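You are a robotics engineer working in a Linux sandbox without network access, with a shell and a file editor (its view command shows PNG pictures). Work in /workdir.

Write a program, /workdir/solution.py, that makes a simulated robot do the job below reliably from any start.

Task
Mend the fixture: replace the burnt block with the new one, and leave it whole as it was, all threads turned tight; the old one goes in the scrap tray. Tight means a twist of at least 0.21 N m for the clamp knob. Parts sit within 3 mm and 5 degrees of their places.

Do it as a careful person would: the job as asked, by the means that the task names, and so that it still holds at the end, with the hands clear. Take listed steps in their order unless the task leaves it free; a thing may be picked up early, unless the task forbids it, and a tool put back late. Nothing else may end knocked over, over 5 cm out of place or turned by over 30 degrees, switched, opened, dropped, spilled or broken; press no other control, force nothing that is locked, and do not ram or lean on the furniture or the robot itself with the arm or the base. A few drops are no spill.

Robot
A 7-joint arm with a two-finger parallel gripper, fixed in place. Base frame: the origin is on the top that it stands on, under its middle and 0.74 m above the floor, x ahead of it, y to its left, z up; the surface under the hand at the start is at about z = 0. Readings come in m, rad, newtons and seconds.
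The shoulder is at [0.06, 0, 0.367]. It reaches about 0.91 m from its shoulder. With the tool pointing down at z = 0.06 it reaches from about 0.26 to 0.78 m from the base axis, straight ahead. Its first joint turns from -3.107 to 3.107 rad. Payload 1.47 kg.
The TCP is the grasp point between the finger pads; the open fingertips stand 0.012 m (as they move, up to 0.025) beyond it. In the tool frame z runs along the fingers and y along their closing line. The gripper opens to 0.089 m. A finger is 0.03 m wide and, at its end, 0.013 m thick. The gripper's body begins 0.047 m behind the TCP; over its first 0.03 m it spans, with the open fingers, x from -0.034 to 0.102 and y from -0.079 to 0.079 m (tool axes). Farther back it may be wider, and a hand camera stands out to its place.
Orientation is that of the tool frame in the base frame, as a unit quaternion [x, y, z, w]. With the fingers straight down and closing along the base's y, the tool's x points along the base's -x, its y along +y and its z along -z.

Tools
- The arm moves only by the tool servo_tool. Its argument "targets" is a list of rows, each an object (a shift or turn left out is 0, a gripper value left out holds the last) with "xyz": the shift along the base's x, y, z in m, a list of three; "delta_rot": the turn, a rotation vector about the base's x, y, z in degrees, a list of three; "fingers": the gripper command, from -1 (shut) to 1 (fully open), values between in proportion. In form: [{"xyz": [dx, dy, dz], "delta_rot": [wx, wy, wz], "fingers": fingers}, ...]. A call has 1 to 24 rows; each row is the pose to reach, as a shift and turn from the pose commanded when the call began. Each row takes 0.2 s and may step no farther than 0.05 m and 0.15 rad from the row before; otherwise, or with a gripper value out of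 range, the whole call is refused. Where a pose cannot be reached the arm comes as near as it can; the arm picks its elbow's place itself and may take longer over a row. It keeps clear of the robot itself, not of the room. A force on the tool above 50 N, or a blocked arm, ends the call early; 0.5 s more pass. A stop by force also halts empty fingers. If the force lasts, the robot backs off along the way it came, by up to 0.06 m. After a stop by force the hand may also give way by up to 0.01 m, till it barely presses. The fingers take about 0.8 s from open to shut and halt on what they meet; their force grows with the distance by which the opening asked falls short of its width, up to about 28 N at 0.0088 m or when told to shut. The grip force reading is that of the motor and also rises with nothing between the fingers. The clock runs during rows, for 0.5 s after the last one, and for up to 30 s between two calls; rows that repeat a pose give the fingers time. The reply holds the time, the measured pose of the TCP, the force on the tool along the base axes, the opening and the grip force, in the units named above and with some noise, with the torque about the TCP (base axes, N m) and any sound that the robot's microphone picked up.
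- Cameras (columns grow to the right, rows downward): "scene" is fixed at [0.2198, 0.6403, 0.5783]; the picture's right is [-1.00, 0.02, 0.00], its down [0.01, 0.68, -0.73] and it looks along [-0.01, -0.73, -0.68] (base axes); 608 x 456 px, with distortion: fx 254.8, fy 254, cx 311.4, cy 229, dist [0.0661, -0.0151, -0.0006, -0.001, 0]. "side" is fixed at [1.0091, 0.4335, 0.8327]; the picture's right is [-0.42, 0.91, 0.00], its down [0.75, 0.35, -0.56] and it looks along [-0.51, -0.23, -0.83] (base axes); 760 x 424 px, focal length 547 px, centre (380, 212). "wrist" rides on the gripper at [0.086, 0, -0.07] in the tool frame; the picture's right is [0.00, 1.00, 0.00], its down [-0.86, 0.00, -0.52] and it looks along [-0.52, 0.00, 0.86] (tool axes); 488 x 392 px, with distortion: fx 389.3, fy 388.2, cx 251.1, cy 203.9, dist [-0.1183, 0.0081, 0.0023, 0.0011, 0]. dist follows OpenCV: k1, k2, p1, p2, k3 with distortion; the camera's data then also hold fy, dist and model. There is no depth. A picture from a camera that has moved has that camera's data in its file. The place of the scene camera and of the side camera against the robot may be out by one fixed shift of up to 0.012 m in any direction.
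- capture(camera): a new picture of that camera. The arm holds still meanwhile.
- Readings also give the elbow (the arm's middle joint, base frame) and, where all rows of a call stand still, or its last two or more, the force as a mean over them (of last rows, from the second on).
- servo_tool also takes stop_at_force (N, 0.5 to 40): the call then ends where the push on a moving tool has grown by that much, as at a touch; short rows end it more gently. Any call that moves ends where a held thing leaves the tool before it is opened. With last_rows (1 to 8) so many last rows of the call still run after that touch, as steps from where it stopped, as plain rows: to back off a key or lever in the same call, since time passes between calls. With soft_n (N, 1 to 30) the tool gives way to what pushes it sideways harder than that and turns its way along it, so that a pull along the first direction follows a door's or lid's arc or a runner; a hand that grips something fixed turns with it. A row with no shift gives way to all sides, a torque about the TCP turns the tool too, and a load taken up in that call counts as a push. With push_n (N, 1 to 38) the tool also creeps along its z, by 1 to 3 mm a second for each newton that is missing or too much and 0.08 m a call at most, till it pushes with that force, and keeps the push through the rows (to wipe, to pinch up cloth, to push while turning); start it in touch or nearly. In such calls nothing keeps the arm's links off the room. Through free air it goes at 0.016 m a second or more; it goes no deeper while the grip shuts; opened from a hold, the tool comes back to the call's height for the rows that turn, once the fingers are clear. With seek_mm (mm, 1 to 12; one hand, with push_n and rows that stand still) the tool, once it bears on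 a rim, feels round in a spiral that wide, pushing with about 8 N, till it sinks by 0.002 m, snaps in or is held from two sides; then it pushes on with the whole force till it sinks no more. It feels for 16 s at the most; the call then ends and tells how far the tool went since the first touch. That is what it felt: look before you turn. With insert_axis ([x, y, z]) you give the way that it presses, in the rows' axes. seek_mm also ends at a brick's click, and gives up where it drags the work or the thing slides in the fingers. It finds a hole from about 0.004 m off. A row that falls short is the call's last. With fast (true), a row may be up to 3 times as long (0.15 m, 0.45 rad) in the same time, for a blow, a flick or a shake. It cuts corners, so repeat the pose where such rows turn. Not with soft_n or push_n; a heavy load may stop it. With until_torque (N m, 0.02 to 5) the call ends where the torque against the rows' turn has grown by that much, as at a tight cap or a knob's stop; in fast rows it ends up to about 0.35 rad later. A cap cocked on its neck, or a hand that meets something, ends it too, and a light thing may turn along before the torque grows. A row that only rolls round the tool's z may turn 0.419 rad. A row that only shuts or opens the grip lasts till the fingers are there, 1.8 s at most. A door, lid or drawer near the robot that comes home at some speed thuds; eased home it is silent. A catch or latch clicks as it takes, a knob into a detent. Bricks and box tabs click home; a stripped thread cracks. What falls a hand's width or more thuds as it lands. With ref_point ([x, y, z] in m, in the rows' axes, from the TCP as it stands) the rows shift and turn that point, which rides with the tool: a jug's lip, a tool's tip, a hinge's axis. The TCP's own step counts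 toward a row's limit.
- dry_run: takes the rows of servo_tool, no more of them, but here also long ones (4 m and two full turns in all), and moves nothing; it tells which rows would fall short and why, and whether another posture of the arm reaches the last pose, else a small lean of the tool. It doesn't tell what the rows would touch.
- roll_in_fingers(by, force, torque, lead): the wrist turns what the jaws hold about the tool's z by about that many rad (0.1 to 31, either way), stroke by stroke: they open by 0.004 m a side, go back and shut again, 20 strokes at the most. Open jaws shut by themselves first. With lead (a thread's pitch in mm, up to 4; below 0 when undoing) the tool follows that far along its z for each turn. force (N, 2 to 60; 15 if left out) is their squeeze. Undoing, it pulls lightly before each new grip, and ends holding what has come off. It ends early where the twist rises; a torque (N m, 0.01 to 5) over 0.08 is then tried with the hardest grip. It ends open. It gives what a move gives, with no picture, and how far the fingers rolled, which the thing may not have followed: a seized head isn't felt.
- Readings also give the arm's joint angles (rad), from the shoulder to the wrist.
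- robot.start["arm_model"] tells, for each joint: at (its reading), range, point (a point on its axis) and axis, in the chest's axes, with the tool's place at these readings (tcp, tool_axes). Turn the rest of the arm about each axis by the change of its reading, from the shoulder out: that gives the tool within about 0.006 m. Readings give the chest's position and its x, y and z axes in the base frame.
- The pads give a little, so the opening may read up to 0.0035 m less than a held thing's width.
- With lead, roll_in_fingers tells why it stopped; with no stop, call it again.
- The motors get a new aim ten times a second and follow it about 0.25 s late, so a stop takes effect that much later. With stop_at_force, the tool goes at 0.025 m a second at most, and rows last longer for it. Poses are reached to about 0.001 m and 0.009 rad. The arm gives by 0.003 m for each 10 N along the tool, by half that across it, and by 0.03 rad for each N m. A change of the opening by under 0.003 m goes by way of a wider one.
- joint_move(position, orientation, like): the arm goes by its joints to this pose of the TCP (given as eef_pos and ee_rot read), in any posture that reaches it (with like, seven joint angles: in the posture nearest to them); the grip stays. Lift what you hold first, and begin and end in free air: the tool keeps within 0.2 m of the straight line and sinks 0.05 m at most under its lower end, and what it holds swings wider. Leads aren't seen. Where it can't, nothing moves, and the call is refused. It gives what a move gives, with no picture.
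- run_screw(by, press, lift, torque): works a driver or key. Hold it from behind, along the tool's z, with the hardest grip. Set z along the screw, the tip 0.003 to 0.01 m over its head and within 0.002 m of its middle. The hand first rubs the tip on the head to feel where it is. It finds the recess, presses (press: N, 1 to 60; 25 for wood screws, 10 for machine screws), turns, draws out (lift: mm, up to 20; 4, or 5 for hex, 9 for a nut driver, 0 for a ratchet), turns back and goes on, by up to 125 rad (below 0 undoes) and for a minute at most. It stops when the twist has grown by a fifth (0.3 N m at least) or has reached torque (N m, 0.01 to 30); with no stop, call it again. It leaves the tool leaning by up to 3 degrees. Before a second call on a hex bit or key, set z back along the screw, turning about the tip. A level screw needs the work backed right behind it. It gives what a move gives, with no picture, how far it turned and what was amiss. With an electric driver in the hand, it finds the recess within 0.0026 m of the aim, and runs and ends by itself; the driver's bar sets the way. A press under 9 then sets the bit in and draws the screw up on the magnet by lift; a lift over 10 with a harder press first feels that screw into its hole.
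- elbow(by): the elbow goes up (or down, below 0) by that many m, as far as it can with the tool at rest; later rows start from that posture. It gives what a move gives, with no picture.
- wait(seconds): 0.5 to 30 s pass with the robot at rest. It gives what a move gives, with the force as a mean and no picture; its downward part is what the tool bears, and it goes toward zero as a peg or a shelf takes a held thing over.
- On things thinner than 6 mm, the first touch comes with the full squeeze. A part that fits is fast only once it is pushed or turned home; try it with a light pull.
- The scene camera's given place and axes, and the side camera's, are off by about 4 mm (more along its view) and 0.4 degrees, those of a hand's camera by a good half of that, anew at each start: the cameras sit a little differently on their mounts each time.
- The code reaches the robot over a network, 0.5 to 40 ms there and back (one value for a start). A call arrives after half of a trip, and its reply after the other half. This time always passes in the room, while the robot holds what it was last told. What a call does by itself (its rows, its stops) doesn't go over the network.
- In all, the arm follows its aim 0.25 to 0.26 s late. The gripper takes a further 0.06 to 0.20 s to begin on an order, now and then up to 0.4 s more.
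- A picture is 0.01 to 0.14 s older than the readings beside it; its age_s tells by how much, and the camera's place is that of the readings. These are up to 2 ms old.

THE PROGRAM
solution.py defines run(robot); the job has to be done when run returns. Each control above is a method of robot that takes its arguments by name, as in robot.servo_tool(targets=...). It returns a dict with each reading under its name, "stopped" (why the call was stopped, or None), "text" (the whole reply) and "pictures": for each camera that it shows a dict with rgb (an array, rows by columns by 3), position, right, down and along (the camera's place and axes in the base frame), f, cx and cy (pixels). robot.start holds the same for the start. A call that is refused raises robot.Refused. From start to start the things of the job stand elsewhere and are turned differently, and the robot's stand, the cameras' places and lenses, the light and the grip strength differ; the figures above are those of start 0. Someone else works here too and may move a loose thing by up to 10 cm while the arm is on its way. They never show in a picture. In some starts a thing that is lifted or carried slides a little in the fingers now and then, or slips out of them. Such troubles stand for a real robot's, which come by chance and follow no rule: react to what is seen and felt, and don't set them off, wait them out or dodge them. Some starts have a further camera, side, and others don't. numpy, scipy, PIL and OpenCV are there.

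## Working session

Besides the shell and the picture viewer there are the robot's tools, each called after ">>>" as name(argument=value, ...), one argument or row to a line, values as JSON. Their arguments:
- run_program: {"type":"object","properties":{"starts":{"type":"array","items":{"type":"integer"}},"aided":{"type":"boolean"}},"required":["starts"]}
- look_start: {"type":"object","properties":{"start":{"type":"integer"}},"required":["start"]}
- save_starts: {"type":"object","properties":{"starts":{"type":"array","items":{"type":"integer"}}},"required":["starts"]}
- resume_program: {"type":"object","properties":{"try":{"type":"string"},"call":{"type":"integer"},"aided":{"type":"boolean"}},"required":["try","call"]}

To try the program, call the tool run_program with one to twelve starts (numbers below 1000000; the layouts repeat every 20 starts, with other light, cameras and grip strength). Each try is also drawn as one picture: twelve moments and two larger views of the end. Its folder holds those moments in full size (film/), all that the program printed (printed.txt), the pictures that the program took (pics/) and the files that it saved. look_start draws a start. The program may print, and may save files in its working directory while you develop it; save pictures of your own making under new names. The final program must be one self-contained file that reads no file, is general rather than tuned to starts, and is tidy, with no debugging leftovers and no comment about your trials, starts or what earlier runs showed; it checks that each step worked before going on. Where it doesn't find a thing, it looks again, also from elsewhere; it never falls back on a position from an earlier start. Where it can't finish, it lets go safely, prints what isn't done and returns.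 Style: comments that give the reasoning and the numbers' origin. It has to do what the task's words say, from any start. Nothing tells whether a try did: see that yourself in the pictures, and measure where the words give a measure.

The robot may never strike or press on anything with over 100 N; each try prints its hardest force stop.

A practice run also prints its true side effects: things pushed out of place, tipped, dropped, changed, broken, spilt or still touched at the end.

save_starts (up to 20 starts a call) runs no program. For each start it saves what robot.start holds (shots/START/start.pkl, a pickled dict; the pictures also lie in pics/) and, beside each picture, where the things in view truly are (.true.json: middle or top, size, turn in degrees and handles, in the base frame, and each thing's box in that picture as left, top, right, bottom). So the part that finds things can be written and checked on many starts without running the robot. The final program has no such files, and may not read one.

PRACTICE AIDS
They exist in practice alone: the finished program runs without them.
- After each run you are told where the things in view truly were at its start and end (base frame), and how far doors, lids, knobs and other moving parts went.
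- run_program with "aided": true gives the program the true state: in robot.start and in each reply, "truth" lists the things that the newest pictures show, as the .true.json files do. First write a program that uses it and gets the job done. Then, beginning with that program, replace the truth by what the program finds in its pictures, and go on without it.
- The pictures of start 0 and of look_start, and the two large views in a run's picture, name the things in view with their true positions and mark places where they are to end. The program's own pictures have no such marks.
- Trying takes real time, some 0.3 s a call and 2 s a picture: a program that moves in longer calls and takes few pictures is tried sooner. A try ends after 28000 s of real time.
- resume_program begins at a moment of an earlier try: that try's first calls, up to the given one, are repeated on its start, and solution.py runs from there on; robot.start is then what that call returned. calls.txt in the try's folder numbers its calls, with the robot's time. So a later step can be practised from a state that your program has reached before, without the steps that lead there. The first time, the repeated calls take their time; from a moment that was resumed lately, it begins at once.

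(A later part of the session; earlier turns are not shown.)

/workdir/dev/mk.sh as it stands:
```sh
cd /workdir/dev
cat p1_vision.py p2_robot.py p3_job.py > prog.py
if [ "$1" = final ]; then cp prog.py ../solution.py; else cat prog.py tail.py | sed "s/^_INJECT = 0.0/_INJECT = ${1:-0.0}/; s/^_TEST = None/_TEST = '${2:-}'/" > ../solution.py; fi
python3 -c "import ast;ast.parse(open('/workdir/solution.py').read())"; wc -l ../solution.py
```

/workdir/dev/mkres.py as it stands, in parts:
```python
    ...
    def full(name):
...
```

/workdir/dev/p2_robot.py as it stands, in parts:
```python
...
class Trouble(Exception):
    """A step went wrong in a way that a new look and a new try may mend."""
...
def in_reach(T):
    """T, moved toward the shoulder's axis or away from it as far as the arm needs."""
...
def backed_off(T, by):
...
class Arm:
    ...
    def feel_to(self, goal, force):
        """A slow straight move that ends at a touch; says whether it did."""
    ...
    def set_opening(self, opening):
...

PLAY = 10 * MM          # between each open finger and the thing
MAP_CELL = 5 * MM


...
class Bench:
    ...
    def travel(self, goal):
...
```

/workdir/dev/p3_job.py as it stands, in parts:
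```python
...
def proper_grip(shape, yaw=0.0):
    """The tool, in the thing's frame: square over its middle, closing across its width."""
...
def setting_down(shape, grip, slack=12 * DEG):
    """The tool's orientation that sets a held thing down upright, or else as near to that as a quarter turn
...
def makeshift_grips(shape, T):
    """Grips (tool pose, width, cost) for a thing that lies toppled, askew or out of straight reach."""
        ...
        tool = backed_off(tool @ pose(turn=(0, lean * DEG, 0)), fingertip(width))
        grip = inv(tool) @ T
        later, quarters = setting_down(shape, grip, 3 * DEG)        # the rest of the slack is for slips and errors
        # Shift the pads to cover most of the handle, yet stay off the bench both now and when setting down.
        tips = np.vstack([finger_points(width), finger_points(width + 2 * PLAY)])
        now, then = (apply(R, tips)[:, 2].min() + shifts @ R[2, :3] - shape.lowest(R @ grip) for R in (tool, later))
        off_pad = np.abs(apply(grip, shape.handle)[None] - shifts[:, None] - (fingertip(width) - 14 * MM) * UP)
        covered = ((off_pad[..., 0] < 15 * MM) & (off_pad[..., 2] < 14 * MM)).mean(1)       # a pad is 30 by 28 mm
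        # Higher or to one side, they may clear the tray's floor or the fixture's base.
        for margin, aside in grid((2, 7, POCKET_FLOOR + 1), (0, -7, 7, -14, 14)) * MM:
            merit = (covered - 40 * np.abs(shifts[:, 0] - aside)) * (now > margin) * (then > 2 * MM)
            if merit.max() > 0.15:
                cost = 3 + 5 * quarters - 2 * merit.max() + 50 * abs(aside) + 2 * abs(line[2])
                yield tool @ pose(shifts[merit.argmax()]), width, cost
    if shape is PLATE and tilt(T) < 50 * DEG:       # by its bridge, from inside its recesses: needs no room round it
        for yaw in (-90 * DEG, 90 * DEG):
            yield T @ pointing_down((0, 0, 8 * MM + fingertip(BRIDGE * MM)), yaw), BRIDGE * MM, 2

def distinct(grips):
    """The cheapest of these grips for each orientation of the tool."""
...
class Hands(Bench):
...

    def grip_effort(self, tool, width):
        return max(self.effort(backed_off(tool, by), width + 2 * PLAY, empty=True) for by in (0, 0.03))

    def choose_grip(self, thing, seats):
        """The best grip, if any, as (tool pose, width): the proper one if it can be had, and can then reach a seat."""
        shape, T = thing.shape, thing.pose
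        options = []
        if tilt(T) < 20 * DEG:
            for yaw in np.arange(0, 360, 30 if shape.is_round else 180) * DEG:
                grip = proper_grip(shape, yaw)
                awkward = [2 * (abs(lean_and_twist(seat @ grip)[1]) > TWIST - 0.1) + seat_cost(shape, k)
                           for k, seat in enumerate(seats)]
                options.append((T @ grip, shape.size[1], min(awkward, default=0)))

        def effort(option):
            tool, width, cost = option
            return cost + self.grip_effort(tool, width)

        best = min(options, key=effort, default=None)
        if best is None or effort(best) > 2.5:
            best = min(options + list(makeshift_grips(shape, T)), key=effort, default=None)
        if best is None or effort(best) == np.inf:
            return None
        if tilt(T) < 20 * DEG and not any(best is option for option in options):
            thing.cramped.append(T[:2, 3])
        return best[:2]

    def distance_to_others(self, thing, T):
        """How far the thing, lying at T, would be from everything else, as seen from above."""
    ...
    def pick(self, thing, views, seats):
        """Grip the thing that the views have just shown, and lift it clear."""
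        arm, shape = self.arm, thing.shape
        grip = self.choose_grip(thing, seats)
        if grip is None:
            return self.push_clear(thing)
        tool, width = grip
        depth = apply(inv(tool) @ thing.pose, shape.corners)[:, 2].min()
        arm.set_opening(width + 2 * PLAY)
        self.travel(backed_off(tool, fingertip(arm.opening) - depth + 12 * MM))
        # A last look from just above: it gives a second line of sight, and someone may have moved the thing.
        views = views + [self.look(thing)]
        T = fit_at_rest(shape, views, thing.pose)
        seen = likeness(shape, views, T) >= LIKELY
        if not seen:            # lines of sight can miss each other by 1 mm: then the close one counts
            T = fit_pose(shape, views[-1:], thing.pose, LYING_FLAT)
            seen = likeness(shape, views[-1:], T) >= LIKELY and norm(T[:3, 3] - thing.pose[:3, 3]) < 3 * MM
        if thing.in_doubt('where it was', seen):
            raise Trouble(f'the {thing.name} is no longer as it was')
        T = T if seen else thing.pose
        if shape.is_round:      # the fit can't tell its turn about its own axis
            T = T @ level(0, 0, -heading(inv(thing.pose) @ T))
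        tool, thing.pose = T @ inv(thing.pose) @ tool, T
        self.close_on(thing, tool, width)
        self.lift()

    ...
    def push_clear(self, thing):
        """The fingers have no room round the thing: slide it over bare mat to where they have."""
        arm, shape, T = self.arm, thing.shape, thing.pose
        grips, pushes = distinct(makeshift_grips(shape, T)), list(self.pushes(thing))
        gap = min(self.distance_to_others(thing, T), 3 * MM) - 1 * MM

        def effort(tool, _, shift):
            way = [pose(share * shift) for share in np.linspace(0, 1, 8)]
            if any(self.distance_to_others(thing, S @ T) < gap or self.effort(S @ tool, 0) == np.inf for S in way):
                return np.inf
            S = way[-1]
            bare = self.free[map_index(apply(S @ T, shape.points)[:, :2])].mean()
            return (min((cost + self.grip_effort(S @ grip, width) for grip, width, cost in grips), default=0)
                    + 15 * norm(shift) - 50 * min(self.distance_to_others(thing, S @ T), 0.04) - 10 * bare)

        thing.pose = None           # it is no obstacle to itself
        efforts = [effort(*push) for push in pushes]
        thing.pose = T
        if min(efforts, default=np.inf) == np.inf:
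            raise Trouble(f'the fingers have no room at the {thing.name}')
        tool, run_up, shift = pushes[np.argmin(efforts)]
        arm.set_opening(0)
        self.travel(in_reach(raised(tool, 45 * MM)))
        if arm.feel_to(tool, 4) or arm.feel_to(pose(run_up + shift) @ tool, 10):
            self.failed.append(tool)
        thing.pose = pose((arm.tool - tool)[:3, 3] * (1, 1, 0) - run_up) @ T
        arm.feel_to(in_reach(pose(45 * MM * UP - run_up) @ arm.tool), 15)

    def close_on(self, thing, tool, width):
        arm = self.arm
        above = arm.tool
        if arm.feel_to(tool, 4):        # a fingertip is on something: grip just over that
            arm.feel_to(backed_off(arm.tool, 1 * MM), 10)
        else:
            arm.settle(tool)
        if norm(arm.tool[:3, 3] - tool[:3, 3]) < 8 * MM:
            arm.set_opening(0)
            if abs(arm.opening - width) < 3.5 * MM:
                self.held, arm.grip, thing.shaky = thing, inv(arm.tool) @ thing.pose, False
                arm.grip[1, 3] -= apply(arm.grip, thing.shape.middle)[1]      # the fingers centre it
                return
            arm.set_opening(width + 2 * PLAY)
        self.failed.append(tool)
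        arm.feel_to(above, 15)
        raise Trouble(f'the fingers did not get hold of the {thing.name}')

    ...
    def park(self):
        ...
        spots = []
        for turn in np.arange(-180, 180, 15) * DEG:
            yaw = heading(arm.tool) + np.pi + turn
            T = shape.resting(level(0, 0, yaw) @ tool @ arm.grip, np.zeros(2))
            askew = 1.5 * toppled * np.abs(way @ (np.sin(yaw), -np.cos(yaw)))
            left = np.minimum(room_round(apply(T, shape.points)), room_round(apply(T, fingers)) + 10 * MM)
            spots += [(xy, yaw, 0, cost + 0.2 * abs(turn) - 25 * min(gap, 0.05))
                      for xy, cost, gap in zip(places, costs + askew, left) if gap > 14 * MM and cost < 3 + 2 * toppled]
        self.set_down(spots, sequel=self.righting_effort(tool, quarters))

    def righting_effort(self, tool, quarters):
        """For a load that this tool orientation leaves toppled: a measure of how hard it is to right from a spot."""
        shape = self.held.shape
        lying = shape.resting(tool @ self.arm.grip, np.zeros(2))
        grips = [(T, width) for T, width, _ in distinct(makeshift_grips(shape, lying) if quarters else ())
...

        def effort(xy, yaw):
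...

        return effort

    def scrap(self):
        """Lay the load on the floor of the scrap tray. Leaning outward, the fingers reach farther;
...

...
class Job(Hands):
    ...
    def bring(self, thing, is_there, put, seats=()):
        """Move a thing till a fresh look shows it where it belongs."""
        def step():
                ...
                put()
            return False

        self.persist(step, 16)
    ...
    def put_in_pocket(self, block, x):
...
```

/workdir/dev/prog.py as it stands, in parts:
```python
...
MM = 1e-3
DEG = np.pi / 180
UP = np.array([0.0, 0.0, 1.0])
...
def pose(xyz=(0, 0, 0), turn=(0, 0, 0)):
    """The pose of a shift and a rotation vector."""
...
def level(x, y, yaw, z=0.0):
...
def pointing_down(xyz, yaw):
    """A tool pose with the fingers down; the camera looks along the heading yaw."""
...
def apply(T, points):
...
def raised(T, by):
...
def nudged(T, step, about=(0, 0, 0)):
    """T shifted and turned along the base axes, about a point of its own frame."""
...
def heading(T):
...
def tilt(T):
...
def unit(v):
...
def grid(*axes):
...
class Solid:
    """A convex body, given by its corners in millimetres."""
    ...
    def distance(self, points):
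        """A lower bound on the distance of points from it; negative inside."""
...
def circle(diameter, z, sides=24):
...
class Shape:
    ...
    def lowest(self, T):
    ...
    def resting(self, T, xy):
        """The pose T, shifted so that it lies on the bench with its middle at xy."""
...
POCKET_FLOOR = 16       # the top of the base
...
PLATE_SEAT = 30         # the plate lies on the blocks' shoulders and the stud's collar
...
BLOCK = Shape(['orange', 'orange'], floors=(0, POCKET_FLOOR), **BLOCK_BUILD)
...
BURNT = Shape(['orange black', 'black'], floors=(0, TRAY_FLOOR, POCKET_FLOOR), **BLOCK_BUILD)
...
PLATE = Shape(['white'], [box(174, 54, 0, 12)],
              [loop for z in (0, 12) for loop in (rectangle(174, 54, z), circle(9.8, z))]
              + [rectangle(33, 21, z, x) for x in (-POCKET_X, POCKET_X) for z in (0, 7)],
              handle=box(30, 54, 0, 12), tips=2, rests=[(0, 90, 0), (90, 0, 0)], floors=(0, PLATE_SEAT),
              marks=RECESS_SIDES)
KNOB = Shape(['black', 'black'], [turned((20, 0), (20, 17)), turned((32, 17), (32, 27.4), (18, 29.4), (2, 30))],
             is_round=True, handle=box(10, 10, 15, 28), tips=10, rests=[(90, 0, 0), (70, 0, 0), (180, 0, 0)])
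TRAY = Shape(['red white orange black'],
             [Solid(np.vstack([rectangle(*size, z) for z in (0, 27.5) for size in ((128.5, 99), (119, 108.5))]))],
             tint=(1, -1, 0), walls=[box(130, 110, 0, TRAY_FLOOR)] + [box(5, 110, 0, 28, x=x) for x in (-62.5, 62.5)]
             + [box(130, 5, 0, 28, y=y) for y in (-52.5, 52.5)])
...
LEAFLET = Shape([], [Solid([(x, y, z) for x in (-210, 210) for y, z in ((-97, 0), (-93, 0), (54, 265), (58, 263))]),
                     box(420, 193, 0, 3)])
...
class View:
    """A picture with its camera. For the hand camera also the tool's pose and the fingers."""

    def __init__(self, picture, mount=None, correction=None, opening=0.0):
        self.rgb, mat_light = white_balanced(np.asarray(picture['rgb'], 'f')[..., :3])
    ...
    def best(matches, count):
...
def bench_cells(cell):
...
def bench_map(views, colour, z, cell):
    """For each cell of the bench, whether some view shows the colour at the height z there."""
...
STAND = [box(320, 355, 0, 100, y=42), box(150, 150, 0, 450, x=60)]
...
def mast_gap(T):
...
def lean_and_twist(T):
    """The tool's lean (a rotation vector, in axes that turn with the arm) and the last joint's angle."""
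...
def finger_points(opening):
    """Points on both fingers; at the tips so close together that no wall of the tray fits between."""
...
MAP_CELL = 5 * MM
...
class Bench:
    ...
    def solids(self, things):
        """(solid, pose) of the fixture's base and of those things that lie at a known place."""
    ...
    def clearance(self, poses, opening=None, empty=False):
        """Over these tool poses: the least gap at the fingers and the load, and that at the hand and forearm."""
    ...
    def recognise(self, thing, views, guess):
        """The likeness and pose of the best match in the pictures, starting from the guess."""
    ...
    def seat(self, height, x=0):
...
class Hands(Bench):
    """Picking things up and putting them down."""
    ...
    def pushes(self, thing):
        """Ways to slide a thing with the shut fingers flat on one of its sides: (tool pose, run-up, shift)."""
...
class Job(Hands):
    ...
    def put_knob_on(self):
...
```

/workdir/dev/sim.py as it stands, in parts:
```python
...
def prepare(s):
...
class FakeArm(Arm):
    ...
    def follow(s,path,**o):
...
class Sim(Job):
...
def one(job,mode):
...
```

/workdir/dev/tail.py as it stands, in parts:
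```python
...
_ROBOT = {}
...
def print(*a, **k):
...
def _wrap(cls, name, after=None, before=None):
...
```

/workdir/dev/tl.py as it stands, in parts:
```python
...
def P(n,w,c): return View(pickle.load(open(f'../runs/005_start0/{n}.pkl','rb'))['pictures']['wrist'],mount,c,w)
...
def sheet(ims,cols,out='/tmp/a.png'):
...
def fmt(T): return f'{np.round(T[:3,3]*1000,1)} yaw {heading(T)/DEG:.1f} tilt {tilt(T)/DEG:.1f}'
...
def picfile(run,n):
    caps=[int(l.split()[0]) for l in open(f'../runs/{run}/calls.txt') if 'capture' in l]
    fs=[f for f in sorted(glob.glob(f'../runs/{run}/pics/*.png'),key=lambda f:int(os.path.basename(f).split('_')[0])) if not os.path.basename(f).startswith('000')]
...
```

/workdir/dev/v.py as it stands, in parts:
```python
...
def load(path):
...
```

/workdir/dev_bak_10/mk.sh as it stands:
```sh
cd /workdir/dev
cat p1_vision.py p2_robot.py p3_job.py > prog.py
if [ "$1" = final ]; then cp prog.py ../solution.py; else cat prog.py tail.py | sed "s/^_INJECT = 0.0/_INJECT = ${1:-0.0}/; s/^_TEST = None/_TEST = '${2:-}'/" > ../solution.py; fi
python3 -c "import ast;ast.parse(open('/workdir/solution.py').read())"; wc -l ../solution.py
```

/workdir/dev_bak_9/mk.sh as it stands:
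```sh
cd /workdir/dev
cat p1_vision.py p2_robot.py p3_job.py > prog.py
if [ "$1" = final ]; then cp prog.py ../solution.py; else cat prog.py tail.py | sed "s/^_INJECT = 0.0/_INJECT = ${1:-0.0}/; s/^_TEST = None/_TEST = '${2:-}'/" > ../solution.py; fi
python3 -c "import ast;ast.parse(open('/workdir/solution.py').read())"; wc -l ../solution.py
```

```bash
cd /workdir/dev; cat > t60.py <<'E'
import sys,json
import v as _v, tl; tl._v=_v
from tl import *
run=sys.argv[1]; ns=[int(a) for a in sys.argv[2:]]
ims=[]
for n in ns:
    f=picfile(run,n); im=np.array(Image.open(f).convert('RGB')); j=json.load(open(f.replace('.png','.json')))
    im=cv2.resize(im,(400,320)); cv2.putText(im,f"{n} {np.round(j['position'],2)}",(4,16),0,.5,(255,255,0),1); ims.append(im)
sheet(ims,4)
E
OMP_NUM_THREADS=1 python3 t60.py 067_start2711 150 153 155 157 162 169 178 183 189 210 217 234
```

```text
(no output)
```

View /tmp/a.png

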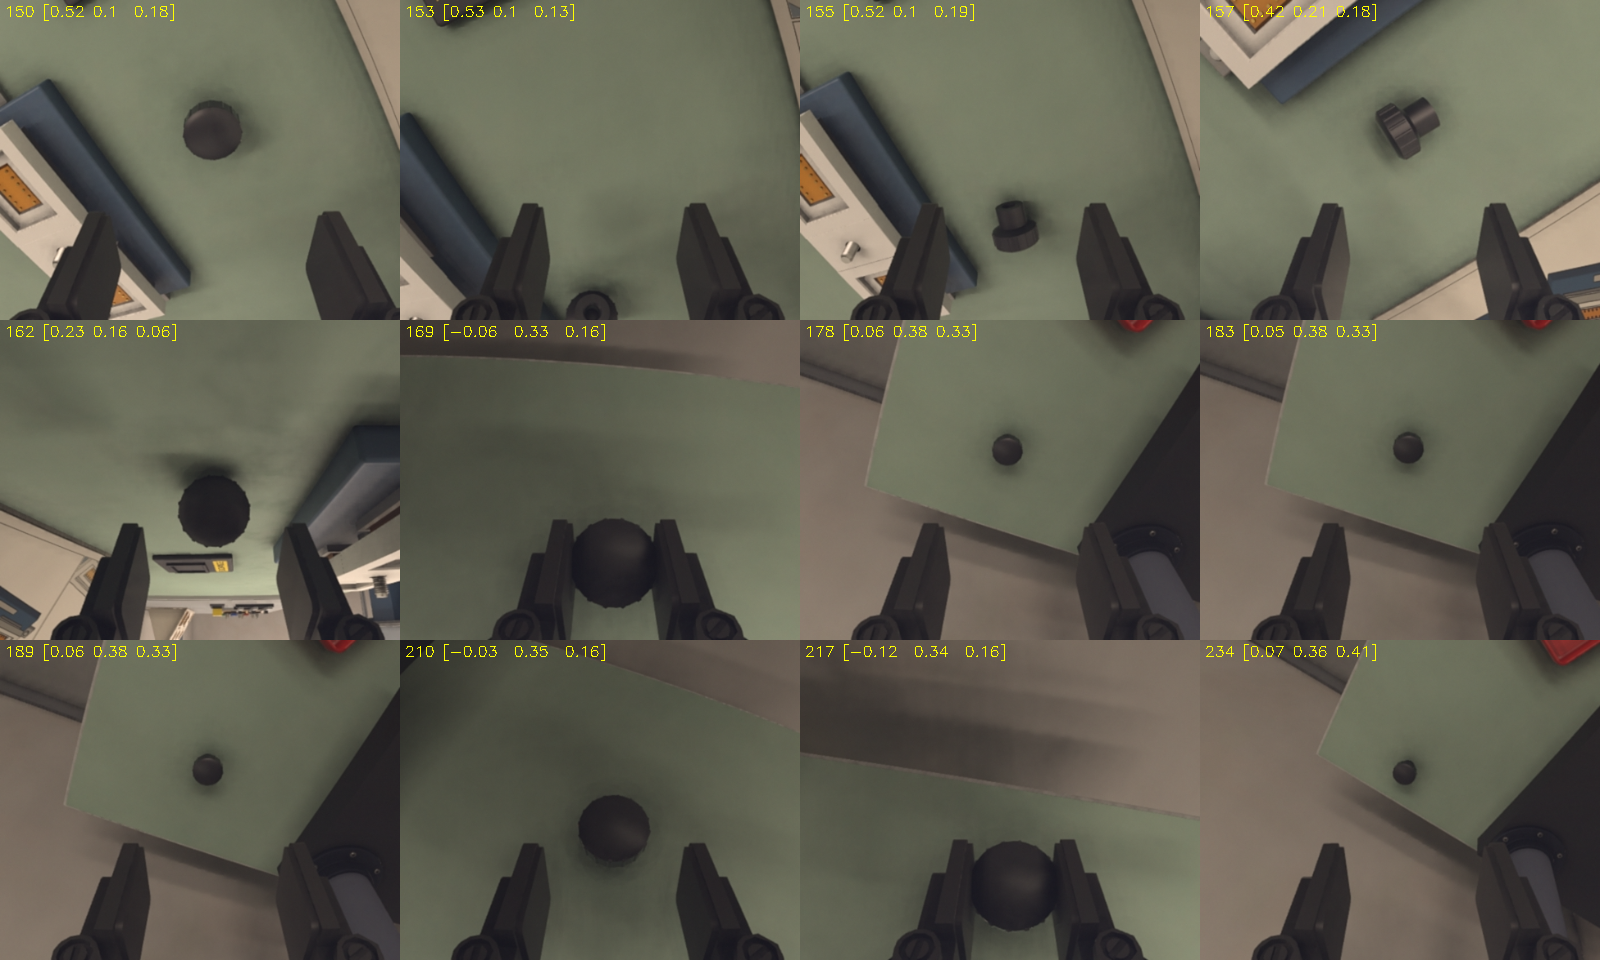

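```bash
cd /workdir/dev; cat sim.py | head -120; cat >> tail.py <<'E'
import pickle as _pickle
def _dump(s, tag):
    d = {k: v for k, v in s.__dict__.items() if k not in ('overviews', 'arm', 'outline', 'things', 'parts', 'held') and not isinstance(v, Thing)}
    d['T'] = {k: dict(pose=v.pose, cramped=v.cramped, shaky=v.shaky) for k, v in s.__dict__.items() if isinstance(v, Thing) and k != 'held'}
    d['held'] = next((k for k, v in s.__dict__.items() if v is s.held and k != 'held'), None) if s.held else None
    d['outline'] = s.outline.corners
    d['arm'] = {k: v for k, v in s.arm.__dict__.items() if k not in ('robot', 'reply')}
    d['reply'] = {k: v for k, v in s.arm.reply.items() if k != 'pictures'}
    _pickle.dump(d, open(f"{tag}_{_ROBOT['n']}.pkl", 'wb'))
_wrap(Hands, 'park', before=lambda s: _dump(s, 'park'))
E
cd ..; bash dev/mk.sh
```

```text
# geometry-only test of the planner: parts are moved / toppled at random, and the real bring() logic must get them home
from tl import *
import prog, sys, builtins, collections
def parse(line):
    m=re.search(r'\[(.*?)\] yaw (\S+)',line); x=eval(m[1]); return level(x[0]*MM,x[1]*MM,float(m[2])*DEG,0)
def layouts():
    out={}
    for f in sorted(glob.glob('../runs/*/log.txt')):
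        run=f.split('/')[2]
        if int(run[:3])<14: continue
        L=open(f).read().split('\n'); k=[i for i,l in enumerate(L) if l.startswith(' survey: frame')]
        if not k: continue
        k=k[0]; s=int(run.split('start')[1])
        try:
            P=[parse(L[k+i]) for i in range(4)]; t=[l for l in L if ' recognise' in l and 'scrap tray' in l]
            if t: P[2]=parse(t[-1])
            out[s%20]=(run,P,int(L[k+3].split('pocket')[1]))
        except Exception: pass
    return out
def prepare(s):
    run,(frame,leaf,tray,new),pocket=LAY[s]
    P=pickle.load(open(f'../shots/{s}/start.pkl','rb'))['pictures']
    outline=bench_outline([View(p,mount,np.eye(4),.089) if n=='wrist' else View(p) for n,p in P.items()])
    cells=np.insert(bench_cells(MAP_CELL),2,.002,axis=2)
    free=(outline.distance(cells)<0)&(norm(cells[...,:2]-frame[:2,3],axis=-1)<.5)
    for solid,T in [(BASE,frame),(TRAY.solids[0],tray),(BLOCK.solids[0],new)]+[(x,leaf) for x in LEAFLET.solids]:
        free&=solid.distance(apply(inv(T),cells))>.005
    return outline,free
import v as _v
class Log(list): pass
class FakeArm(Arm):
    def __init__(s,T): s.tool=s.before=T; s.mount=mount; s.opening=.089; s.grip=None; s.twist=lean_and_twist(T)[1]; s.joints=[0]*7; s.reply={'grasp_force':20}
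    def do(s,*a,**k): return None
    def follow(s,path,**o):
        s.before=s.tool; s.tool=path[-1]
        if o.get('stop_at_force')==4 and s.job.held: s.tool=raised(s.tool,8*MM)
        s.twist=lean_and_twist(s.tool)[1]
    def set_opening(s,o): s.opening=min(o,.089)
    def raise_elbow(s): pass
    def elbow_droop(s): return 0
prog.fit_at_rest=lambda shape,views,T:T
prog.likeness=lambda *a:1
class Dummy:
    def share(s,*a): return 0
class Sim(Job):
    def __init__(s,start,prep):
        run,(frame,leaf,tray,new),s.pocket=LAY[start]
        class R: start=s0
        Bench.__init__(s,R) if False else None
        s.arm=FakeArm(tool_pose(np.r_[frame[:2,3],.2],0)); s.arm.job=s
        s.outline,free=prep; s.free=free.copy(); s.frame=frame
        s.leaflet=Thing('leaflet',LEAFLET,leaf); s.tray=Thing('scrap tray',TRAY,tray)
        s.knob=Thing('knob',KNOB,s.seat(KNOB_SEAT)); s.plate=Thing('guide plate',PLATE,s.seat(PLATE_SEAT))
        s.burnt=Thing('burnt block',BURNT,s.seat(POCKET_FLOOR,s.pocket)); s.sound=Thing('sound block',BLOCK,s.seat(POCKET_FLOOR,-s.pocket))
        s.new=Thing('new block',BLOCK,new); s.parts=[s.knob,s.plate,s.burnt,s.sound,s.new]; s.things=s.parts+[s.tray,s.leaflet]
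        s.held=None; s.failed=[]; s.cramped=[]; s.log=[]
    def look(s,at=None): return Dummy()
    def locate(s,thing):
        try: s.viewpoint(apply(thing.pose,thing.shape.middle),.13)
        except Trouble as t: s.log.append('noview')
        return []
    def measure_grip(s,v): return True
    def close_on(s,thing,tool,width):
        s.arm.follow([tool]); s.arm.opening=width; s.held,s.arm.grip=thing,inv(tool)@thing.pose
        s.log.append(f'pick{width*1000:.0f}/{norm(lean_and_twist(tool)[0])/DEG:.0f}')
    def let_go(s):
        t=s.held; Job.let_go(s)
        if t.shape.lowest(t.pose)<10*MM:
            T=t.pose if t is s.knob and tilt(t.pose)>30*DEG else levelled(t.shape,t.pose)
            t.pose=raised(T,-t.shape.lowest(T)); t.pose=pose((*s.rng.normal(0,.7*MM,2),0))@t.pose
            s.log.append(f'down{np.round(t.pose[:2,3]*1000).astype(int).tolist()}t{tilt(t.pose)/DEG:.0f}')
        else: t.pose=raised(t.pose,3*MM); s.log.append('seat')
    def unscrew(s):
        s.arm.follow([tool_pose(np.r_[s.frame[:2,3],.054+proper_grip(KNOB)[2,3]],0)]); s.arm.opening=.032
        s.held,s.arm.grip=s.knob,inv(proper_grip(KNOB)); s.lift()
    def disturb(s,t,mode):
        rng=s.rng; base=t.pose[:2,3]
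        if mode=='drop': base=base+(s.frame[:2,3]-base)*rng.random()
        for _ in range(300):
            a=rng.uniform(0,6.283); xy=base+rng.uniform(.02,.1)*np.array([np.cos(a),np.sin(a)])
            rest=np.eye(4) if mode=='move' or t is s.plate else t.shape.rests[rng.integers(len(t.shape.rests))]
            T=t.shape.resting(level(0,0,heading(t.pose)+rng.uniform(-1,1)*(.5 if mode=='move' or t is s.plate else 3.14))@rest,xy)
            P=apply(T,t.shape.points)
            if s.distance_to_others(t,T)>1*MM and s.outline.distance(P).max()<-.01 and STAND[0].distance(P).min()>.005 and s.tray.shape.solids[0].distance(apply(inv(s.tray.pose),P)).min()>0 and .15<radius(T[:3,3])<.72:
                t.pose=T; s.log.append(f'{mode}{np.round(xy*1000).astype(int).tolist()}t{tilt(T)/DEG:.0f}d{s.distance_to_others(t,T)*1000:.0f}'); return
def one(job,mode):
    out=[]
    for name,thing,step in (('knob off',None,lambda:job.put_aside(job.knob)),('plate off',None,lambda:job.put_aside(job.plate)),
        ('scrap',job.burnt if mode=='drop' else None,lambda:job.bring(job.burnt,lambda T:norm(T[:2,3]-job.tray.pose[:2,3])<.05,job.scrap)),
        ('new',job.new,lambda:job.put_in_pocket(job.new,job.pocket)),('plate',job.plate,job.put_plate_on),('knob',job.knob,job.put_knob_on)):
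        job.log=[]; prog.print=lambda *a:job.log.append('!'+a[0][:34])
        if thing: job.disturb(thing,mode)
        try: step(); ok=True
        except Stuck: ok=False
        out.append((name,ok,job.log))
        if not ok: break
    return out
LAY=layouts()
def go(a):
    s,mode,seeds=a; prep=prepare(s); res=[]
    for seed in seeds:
        job=Sim(s,prep); job.rng=np.random.default_rng(seed*100003+s)
        res+=[(s,seed,*o) for o in one(job,mode)]
    return res
if __name__=='__main__':
    from multiprocessing import Pool
    mode=sys.argv[1]; seeds=range(int(sys.argv[2]),int(sys.argv[3])); starts=[int(a) for a in sys.argv[4:]] or sorted(LAY)
    with Pool(2) as p: res=sum(p.map(go,[(s,mode,seeds) for s in starts],1),[])
    print(len(starts),'starts',collections.Counter((r[2],sum(l.startswith('pick') for l in r[4]) if r[3] else 'FAIL') for r in res).most_common())
    for r in res:
        if not r[3] or sum(l.startswith(('pick','!')) for l in r[4])>(2 if mode=='move' else 4): print(r[:4],' '.join(r[4][:9]))
2169 ../solution.py
```

>>> run_program(
  starts=[2711],
  aided=true,
)

```text
start 2711: the program ran to its end; ended at 657 s after 243 calls; force stops 0; side effects: none; picture: runs/068_start2711/film.png
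truly, at the start (base frame, m): block middle [0.472, 0.25, 0.026], turned -180.0 degrees; block middle [0.667, 0.131, 0.01], turned 39.0 degrees; guide plate middle [0.42, 0.25, 0.036], turned -180.0 degrees; clamp knob middle [0.42, 0.25, 0.057], turned -180.0 degrees; burnt block middle [0.368, 0.25, 0.026], turned -180.0 degrees; scrap top [0.16, 0.29, 0.004], turned 160.0 degrees; fixture leaflet middle [0.449, -0.062, 0.133], turned -171.0 degrees; exchange stand middle [0.585, 0.132, 0.005], turned -177.0 degrees
truly, at the end (base frame, m): block middle [0.472, 0.25, 0.026], turned 180.0 degrees; block middle [0.368, 0.25, 0.026], turned 0.0 degrees; guide plate middle [0.42, 0.251, 0.036], turned 179.0 degrees; clamp knob middle [0.42, 0.25, 0.057], turned 98.0 degrees; burnt block middle [0.159, 0.29, 0.014], turned -110.0 degrees; scrap top [0.16, 0.29, 0.004], turned 160.0 degrees; exchange stand middle [0.585, 0.132, 0.005], turned -177.0 degrees; fixture leaflet middle [0.449, -0.062, 0.133], turned -171.0 degrees; scrap tray middle [0.16, 0.29, 0.014], turned 160.0 degrees
#242 The fixture is mended; the knob took 0.39 N m.
cpu 40 calls 243
```

```bash
cd /workdir/dev; ls ../runs/068_start2711/*.pkl; grep -A4 "survey: frame" ../runs/068_start2711/log.txt; cat > t61.py <<'E'
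import v as _v, tl; tl._v=_v
from sim import *
d=pickle.load(open(sorted(glob.glob('../runs/068_start2711/park_*.pkl'))[0],'rb'))
def restore(d):
    job=Sim(11,(Solid(d['outline']/MM),d['free'])); job.frame=d['frame']; job.pocket=d['pocket']; job.rng=np.random.default_rng(0)
    for k,v in d['T'].items(): getattr(job,k).pose=v['pose']
    return job
job=restore(d); C=d['arm']['correction']
run='067_start2711'
def V(n,w=.06): return View(_v.load(picfile(run,n)),d['arm']['mount'],C,w)
caps=[int(l.split()[0]) for l in open(f'../runs/{run}/calls.txt') if 'capture' in l]
for n in caps:
    if n<=162:
        view=V(n); job.free|=bench_map([view],'mat',0,MAP_CELL); job.free&=~bench_map([view],'orange',.01,MAP_CELL)&~bench_map([view],'red',.01,MAP_CELL)
job.plate.pose=job.seat(PLATE_SEAT); job.new.pose=job.seat(POCKET_FLOOR,job.pocket); job.burnt.pose=raised(job.tray.pose,.004)
job.knob.pose=level(.45,.13,0)
s,T=job.recognise(job.knob,[V(157,.052)],level(.42,.14,0)); s,T=job.recognise(job.knob,[V(155,.052),V(157,.052)],T); print(s,fmt(T),T[:3,2])
job.knob.pose=T; job.arm.follow([V(157).tool])
for n in (162,169,210,217): v=V(n); print(n,fmt(v.tool),np.round(lean_and_twist(v.tool)[0]/DEG),lean_and_twist(v.tool)[1],mast_gap(v.tool))
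pickle.dump(job,open('/tmp/job2711.pkl','wb'))
prog.print=lambda *a:job.log.append('!'+a[0])
try: job.put_knob_on()
except Stuck: pass
print(job.log)
im=np.zeros(job.free.shape+(3,),np.uint8); im[job.free]=(0,160,0)
cells=np.insert(bench_cells(MAP_CELL),2,.002,axis=2)
for solid,T in job.solids(job.things)+[(s,np.eye(4)) for s in STAND]: im[solid.distance(apply(inv(T),cells))<0]=(200,200,200)
im[np.abs(job.outline.distance(cells))<.003]=(255,0,0)
Image.fromarray(cv2.resize(im[::-1,::-1],None,fx=2,fy=2,interpolation=0)).save('/tmp/a.png')
E
OMP_NUM_THREADS=1 python3 t61.py
```

```text
../runs/068_start2711/park_55.pkl
../runs/068_start2711/park_78.pkl
 survey: frame [420.0, 249.8, -0.0] yaw 0.2 tilt 0.0  ERR [0.0, -0.2, -0.0] dyaw 0.2 truetilt 0 corr [-2.6 -1.3 -0.2] [-0.52  0.03 -0.21] 
  leaflet [449.6, -64.8, 0.0] yaw -170.9 tilt 0.0 
  tray [158.1, 289.7, 0.0] yaw 159.0 tilt 0.0 
  new [665.7, 126.2, 0.0] yaw 41.0 tilt 0.0 pocket -52
done: find the fixture, the new block and the tray
1 [420. 140.   0.] yaw 0.0 tilt 0.0 [0. 0. 1.]
162 [341.6 155.   56.7] yaw 177.7 tilt 145.1 [-18. -30.   0.] -2.5982766337793772 0.17898584861004557
169 [-61.2 326.9  48.7] yaw -174.0 tilt 130.0 [ 48. -12.   0.] -1.321999211656682 0.037576426483327846
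210 [-37.  342.2  51.4] yaw -155.0 tilt 125.0 [54.  9. -0.] -1.7308729035580064 0.061402438916671104
217 [-124.3  341.3   45.9] yaw -169.5 tilt 124.7 [ 53. -17.   0.] -1.259455390553036 0.02859533901618927
['pick32/0', 'seat']
```

View /tmp/a.png

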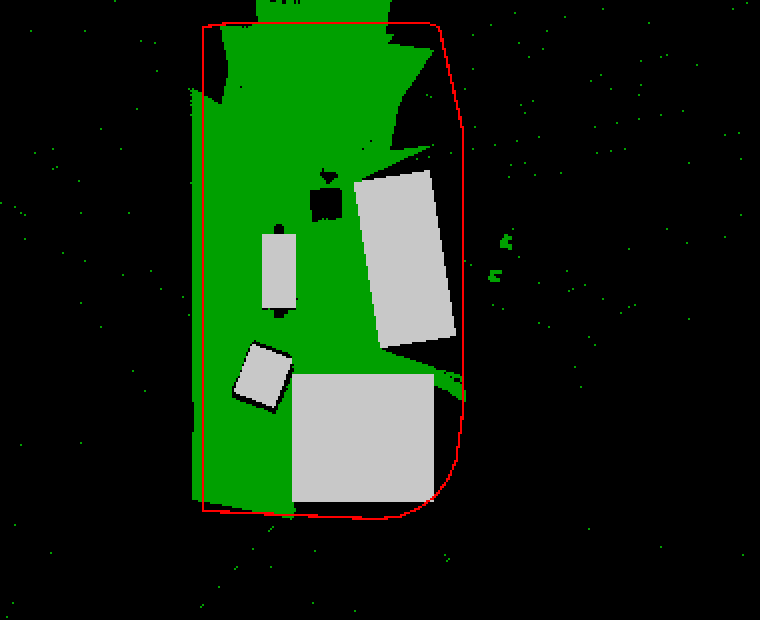

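```bash
cd /workdir/dev; python3 - <<'E'
s=open('t61.py').read()
s=s.replace("from sim import *","import prog; _f,_l=prog.fit_at_rest,prog.likeness\nfrom sim import *\n_F,_L=prog.fit_at_rest,prog.likeness")
s=s.replace("s,T=job.recognise(job.knob,[V(157,.052)]","prog.fit_at_rest,prog.likeness=_f,_l\ns,T=job.recognise(job.knob,[V(157,.052)]")
s=s.replace("job.knob.pose=T;","prog.fit_at_rest,prog.likeness=_F,_L\njob.knob.pose=T;")
open('t61.py','w').write(s)
E
time OMP_NUM_THREADS=1 python3 t61.py
```

```text
0.9565217391304348 [391.5 151.1   9.3] yaw 82.9 tilt 70.3 [-0.93172421  0.13382085  0.33761217]
162 [341.6 155.   56.7] yaw 177.7 tilt 145.1 [-18. -30.   0.] -2.5982766337793772 0.17898584861004557
169 [-61.2 326.9  48.7] yaw -174.0 tilt 130.0 [ 48. -12.   0.] -1.321999211656682 0.037576426483327846
210 [-37.  342.2  51.4] yaw -155.0 tilt 125.0 [54.  9. -0.] -1.7308729035580064 0.061402438916671104
217 [-124.3  341.3   45.9] yaw -169.5 tilt 124.7 [ 53. -17.   0.] -1.259455390553036 0.02859533901618927
['pick32/35', 'down[360, 115]t0', 'pick32/0', 'seat']
real	0m17.003s
user	0m16.207s
sys	0m0.491s
```

```bash
cd /workdir/dev; cat > t62.py <<'E'
import v as _v, tl; tl._v=_v
from sim import *
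import copy
job0=pickle.load(open('/tmp/job2711.pkl','rb'))
for tl_ in (78,82,86,90):
    job=copy.deepcopy(job0); 
    job.knob.shape=KNOB; job.plate.shape=PLATE; job.burnt.shape=BURNT; job.sound.shape=job.new.shape=BLOCK; job.tray.shape=TRAY; job.leaflet.shape=LEAFLET
    T=job.knob.pose; ax=unit(np.cross(UP,T[:3,2])); T=nudged(T,np.r_[0,0,0,ax*(tl_*DEG-tilt(T))],KNOB.middle); job.knob.pose=raised(T,-KNOB.lowest(T))
    prog.print=lambda *a:job.log.append('!'+a[0][:45]); t=time.time()
    try: job.put_knob_on(); ok=True
    except Stuck: ok=False
    print(tl_,ok,round(time.time()-t),job.log)
E
OMP_NUM_THREADS=1 python3 t62.py; nproc
```

```text
78 False 180 ['pick32/25', 'down[-75, 325]t0', '!the hand did not get to [-0.048  0.331  0.062', '!the hand did not get to [-0.06   0.339  0.064', '!the hand did not get to [-0.049  0.331  0.061', '!the hand did not get to [-0.057  0.329  0.063', '!the hand did not get to [-0.06   0.339  0.064', 'pick32/55', 'down[-60, 385]t0', '!the hand did not get to [-0.053  0.385  0.065', '!the hand did not get to [-0.054  0.388  0.065', '!the hand did not get to [-0.054  0.382  0.065', '!the hand did not get to [-0.054  0.388  0.065', '!the hand did not get to [-0.048  0.386  0.065', '!the hand did not get to [-0.054  0.395  0.065', '!the hand did not get to [-0.054  0.382  0.065', 'pick32/35', 'down[15, 355]t0', 'pick32/0', 'seat']
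82 True 9 ['pick32/45', 'down[360, 115]t0', 'pick32/0', 'seat']
86 True 51 ['pick32/35', 'down[-75, 325]t0', 'noview', 'pick32/35', 'down[0, 340]t0', 'pick32/0', 'seat']
90 True 44 ['pick32/35', 'down[300, 385]t0', 'pick32/0', 'seat']
2
```

```bash
cd /workdir/dev; python3 - <<'E'
s=open('p3_job.py').read() if 'righting_effort' in open('p3_job.py').read() else None
fn='p3_job.py' if s else 'p2_robot.py'
s=open(fn).read()
old=s[s.index("    def righting_effort(self, tool, quarters):"):s.index("    def scrap(self):")]
new='''    def retaking_effort(self, tool, quarters):
        """For a load that is set down with this tool orientation: a measure of how hard it is to take up again
        from a spot; with the proper grip, or if it is left toppled, with one that rights it."""
        shape = self.held.shape
        lying = shape.resting(tool @ self.arm.grip, np.zeros(2))
        if quarters:
            grips = [(T, width) for T, width, _ in distinct(makeshift_grips(shape, lying))
                     if setting_down(shape, inv(T) @ lying, 3 * DEG)[1] < quarters]
        else:
            grips = [(proper_grip(shape, heading(lying) + yaw), shape.size[1])
                     for yaw in np.arange(0, 360, 90 if shape.is_round else 180) * DEG]

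        def effort(xy, yaw):
            least = min((self.grip_effort(level(*xy, yaw) @ T, width) for T, width in grips), default=0)
            # If someone moves it by 10 cm, the arm may have to come 6 cm nearer to the mast.
            by_mast = max(1 - mast_gap(pointing_down((*xy, 0.05), 0)) / 0.06, 0)
            return np.clip(least - 1, 0, 4) + 2 * by_mast       # a righting grip's lean alone costs about 1

        return effort

'''
s=s.replace(old,new).replace("self.righting_effort","self.retaking_effort")
open(fn,'w').write(s); print(fn)
E
cd ..; bash dev/mk.sh; cd dev; OMP_NUM_THREADS=1 python3 t62.py
```

```text
p3_job.py
2176 ../solution.py
78 True 43 ['pick32/25', 'down[300, 385]t0', 'pick32/0', 'seat']
82 True 13 ['pick32/45', 'down[360, 115]t0', 'pick32/0', 'seat']
86 True 43 ['pick32/35', 'down[300, 385]t0', 'pick32/0', 'seat']
90 True 39 ['pick32/35', 'down[300, 385]t0', 'pick32/0', 'seat']
```

```bash
cd /workdir/dev; (time OMP_NUM_THREADS=1 python3 sim.py drop 100 102) 2>&1 | cut -c1-330
```

```text
Still running in the background as job /tmp/bash_jobs.1000/815529eb15dc (pid 11193).
```

```bash
cat /tmp/bash_jobs.1000/815529eb15dc/stdout
```

```text
20 starts [(('knob off', 0), 40), (('plate off', 1), 40), (('scrap', 1), 39), (('new', 3), 24), (('plate', 2), 23), (('knob', 3), 16), (('plate', 1), 15), (('knob', 1), 11), (('knob', 2), 10), (('new', 2), 8), (('new', 1), 6), (('scrap', 'FAIL'), 1), (('knob', 4), 1), (('new', 'FAIL'), 1)]
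(2, 101, 'scrap', False) drop[493, 165]t0d7 !the fingers have no room at the bu !the fingers have no room at the bu !the fingers have no room at the bu !the fingers have no room at the bu !the fingers have no room at the bu !the fingers have no room at the bu !the fingers have no room at the bu !the fingers have no room at the b
(18, 100, 'new', False) drop[425, 184]t90d3 !the fingers have no room at the ne !the fingers have no room at the ne !the fingers have no room at the ne !the fingers have no room at the ne !the fingers have no room at the ne !the fingers have no room at the ne !the fingers have no room at the ne !the fingers have no room at the n

real	16m22.500s
user	29m21.612s
sys	0m0.982s
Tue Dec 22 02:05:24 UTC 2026
```

```bash
cd /workdir/dev; cat > t63.py <<'E'
import v as _v, tl; tl._v=_v
from sim import *
class Halt(Exception): pass
def stuck_state(s,seed,mode='drop'):
    job=Sim(s,prepare(s)); job.rng=np.random.default_rng(seed*100003+s)
    orig=Hands.push_clear
    def pc(self,thing):
        try: orig(self,thing)
        except Trouble as t:
            if 'no room' in str(t): job.thing=thing; raise Halt
            raise
    Hands.push_clear=pc
    try: one(job,mode)
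    except Halt: pass
    Hands.push_clear=orig
    return job
ims=[]
for s,seed in ((2,101),(18,100)):
    job=stuck_state(s,seed); t=job.thing
    pickle.dump({k:getattr(job,k).pose for k in ('knob','plate','burnt','sound','new','tray','leaflet')},open(f'/tmp/stuck_{s}.pkl','wb'))
    im=np.full((600,600,3),255,np.uint8); c=t.pose[:2,3]
    px=lambda P:((c-P[...,:2])[...,::-1]*1500+300).astype(np.int32)
    for solid,T in job.solids(job.things): cv2.polylines(im,[cv2.convexHull(px(apply(T,solid.corners)))],True,(255,0,0) if T is t.pose else (0,0,0))
    T=t.pose; P=list(job.pushes(t)); print(s,t.name,fmt(T),len(P))
    t.pose=None; P=list((setattr(t,'pose',T),job.pushes(t))[1])
    for tool,ru,sh in P[::15]:
        print('  push',np.round(unit(ru),2),np.round(lean_and_twist(tool)[0]/DEG),job.clearance([tool],0))
        for q in px(apply(tool,finger_points(0))): cv2.circle(im,tuple(map(int,q)),1,(0,0,255))
    ims.append(im)
sheet(ims,2)
E
OMP_NUM_THREADS=1 python3 t63.py
```

```text
2 burnt block [492.9 165.3   0. ] yaw -74.9 tilt 0.0 30
  push [0.97 0.26 0.  ] [-0.  0.  0.] (np.float64(0.002999999999999999), np.float64(0.034540454447235885))
  push [-0.26  0.97  0.  ] [-20.  -2.   0.] (np.float64(0.002999999999999999), np.float64(0.0257762507061932))
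18 new block [420.8 175.2  22. ] yaw 67.2 tilt 90.0 15
  push [-0.92  0.39  0.  ] [ 0.  0. -0.] (np.float64(0.002999999999999999), np.float64(0.020599257033304695))
```

View /tmp/a.png

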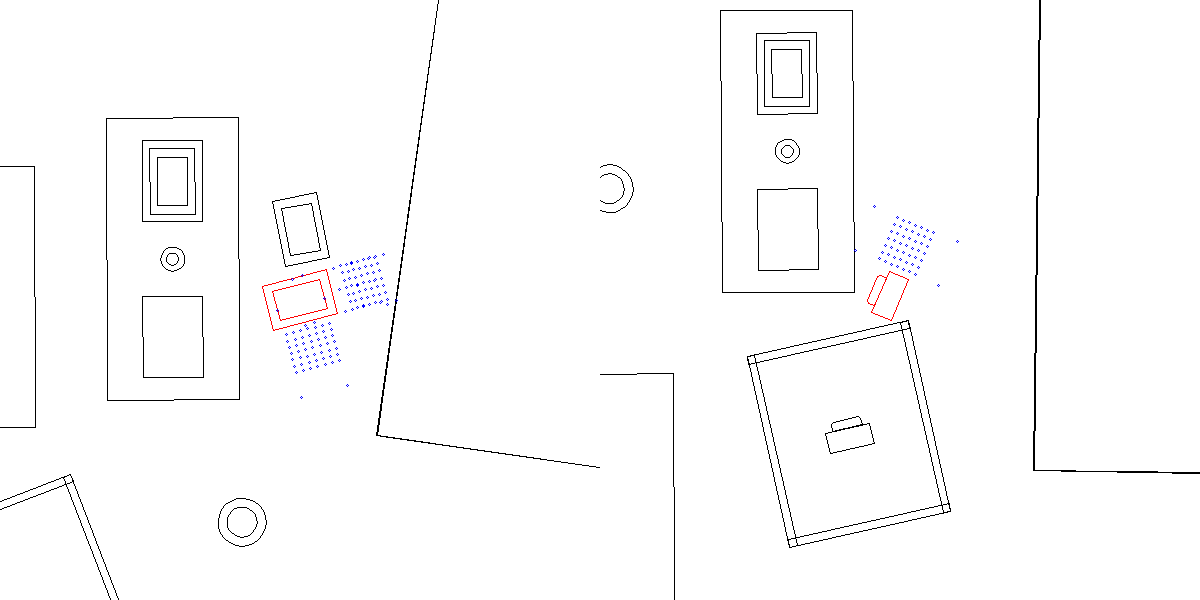

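```bash
cd /workdir/dev; python3 - <<'E'
s=open('p3_job.py').read()
def rep(a,b):
    global s
    assert s.count(a)==1,(a,s.count(a)); s=s.replace(a,b)
rep("""        # Higher or to one side, they may clear the tray's floor or the fixture's base.
        for margin, aside in grid((2, 7, POCKET_FLOOR + 1), (0, -7, 7, -14, 14)) * MM:""",
"""        # Higher or to one side, they may clear the tray's floor, the fixture's base or the tray's rim.
        for margin, aside in grid((2, 7, POCKET_FLOOR + 1, 29), (0, -7, 7, -14, 14)) * MM:""")
rep("""    def grip_effort(self, tool, width):
        return max(self.effort(backed_off(tool, by), width + 2 * PLAY, empty=True) for by in (0, 0.03))

    def choose_grip(self, thing, seats):
        \"\"\"The best grip, if any, as (tool pose, width): the proper one if it can be had, and can then reach a seat.\"\"\"
""","""    def grip_effort(self, tool, width, play=PLAY):
        return max(self.effort(backed_off(tool, by), width + 2 * play, empty=True) for by in (0, 0.03))

    def choose_grip(self, thing, seats, play=PLAY):
        \"\"\"The best grip, if any, as (tool pose, width, opening on the way to it):
        the proper one if it can be had, and can then reach a seat.\"\"\"
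""")
rep("return cost + self.grip_effort(tool, width)\n","return cost + self.grip_effort(tool, width, play)\n")
rep("""        return best[:2]

""","""        return best[0], best[1], best[1] + 2 * play

""")
rep("""        if grip is None:
            return self.push_clear(thing)
        tool, width = grip
""","""        if grip is None and self.push_clear(thing):
            return
        grip = grip or self.choose_grip(thing, seats, LEAST_PLAY)
        if grip is None:
            raise Trouble(f'the fingers have no room at the {thing.name}')
        tool, width, opening = grip
""")
rep("""        arm.set_opening(width + 2 * PLAY)
        self.travel(backed_off(tool, fingertip""","""        arm.set_opening(opening)
        self.travel(backed_off(tool, fingertip""")
rep("""slide it over bare mat to where they have.\"\"\"""","""slide it over bare mat to where they have, if there is a way.\"\"\"""")
rep("""            raise Trouble(f'the fingers have no room at the {thing.name}')
        tool, run_up""","""            return False
        tool, run_up""")
rep("""        arm.feel_to(in_reach(pose(45 * MM * UP - run_up) @ arm.tool), 15)
""","""        arm.feel_to(in_reach(pose(45 * MM * UP - run_up) @ arm.tool), 15)
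        return True
""")
rep("""        above = arm.tool
        if arm.feel_to(tool, 4): ""","""        above, opening = arm.tool, arm.opening
        if arm.feel_to(tool, 4): """)
rep("""                return
            arm.set_opening(width + 2 * PLAY)""","""                return
            arm.set_opening(opening)""")
open('p3_job.py','w').write(s)
s=open('p2_robot.py').read()
rep("""PLAY = 10 * MM          # between each open finger and the thing
""","""PLAY = 10 * MM          # between each open finger and the thing
LEAST_PLAY = 3 * MM     # the same in a tight corner: a thing's place is known to about 1 mm, and so is the hand's
""")
open('p2_robot.py','w').write(s)
E
cd ..; bash dev/mk.sh; cd dev; cat > t64.py <<'E'
import v as _v, tl; tl._v=_v
from sim import *
for s,name in ((2,'burnt'),(18,'new')):
    job=Sim(s,prepare(s)); job.rng=np.random.default_rng(0)
    for k,T in pickle.load(open(f'/tmp/stuck_{s}.pkl','rb')).items(): getattr(job,k).pose=T
    prog.print=lambda *a:job.log.append('!'+a[0][:45]); t=time.time()
    try:
        if name=='new': job.put_in_pocket(job.new,job.pocket)
        else: job.bring(job.burnt,lambda T:norm(T[:2,3]-job.tray.pose[:2,3])<.05,job.scrap)
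        ok=True
    except Stuck: ok=False
    print(s,ok,round(time.time()-t),job.log[:12])
E
OMP_NUM_THREADS=1 python3 t64.py
```

```text
2182 ../solution.py
2 True 4 ['pick44/0', 'down[296, 346]t0']
18 True 22 ['pick30/0', 'down[541, 146]t90', 'pick30/35', 'down[735, 175]t0', 'pick30/0', 'seat']
```

```bash
cd /workdir/dev; cat >> tail.py <<'E'
if _TEST == 'tight':
    _choose = Hands.choose_grip
    Hands.choose_grip = lambda self, thing, seats, play=PLAY: None if play == PLAY else _choose(self, thing, seats, play)
    Hands.push_clear = lambda self, thing: False
E
cd ..; bash dev/mk.sh 0.0 tight
```

```text
2186 ../solution.py
```

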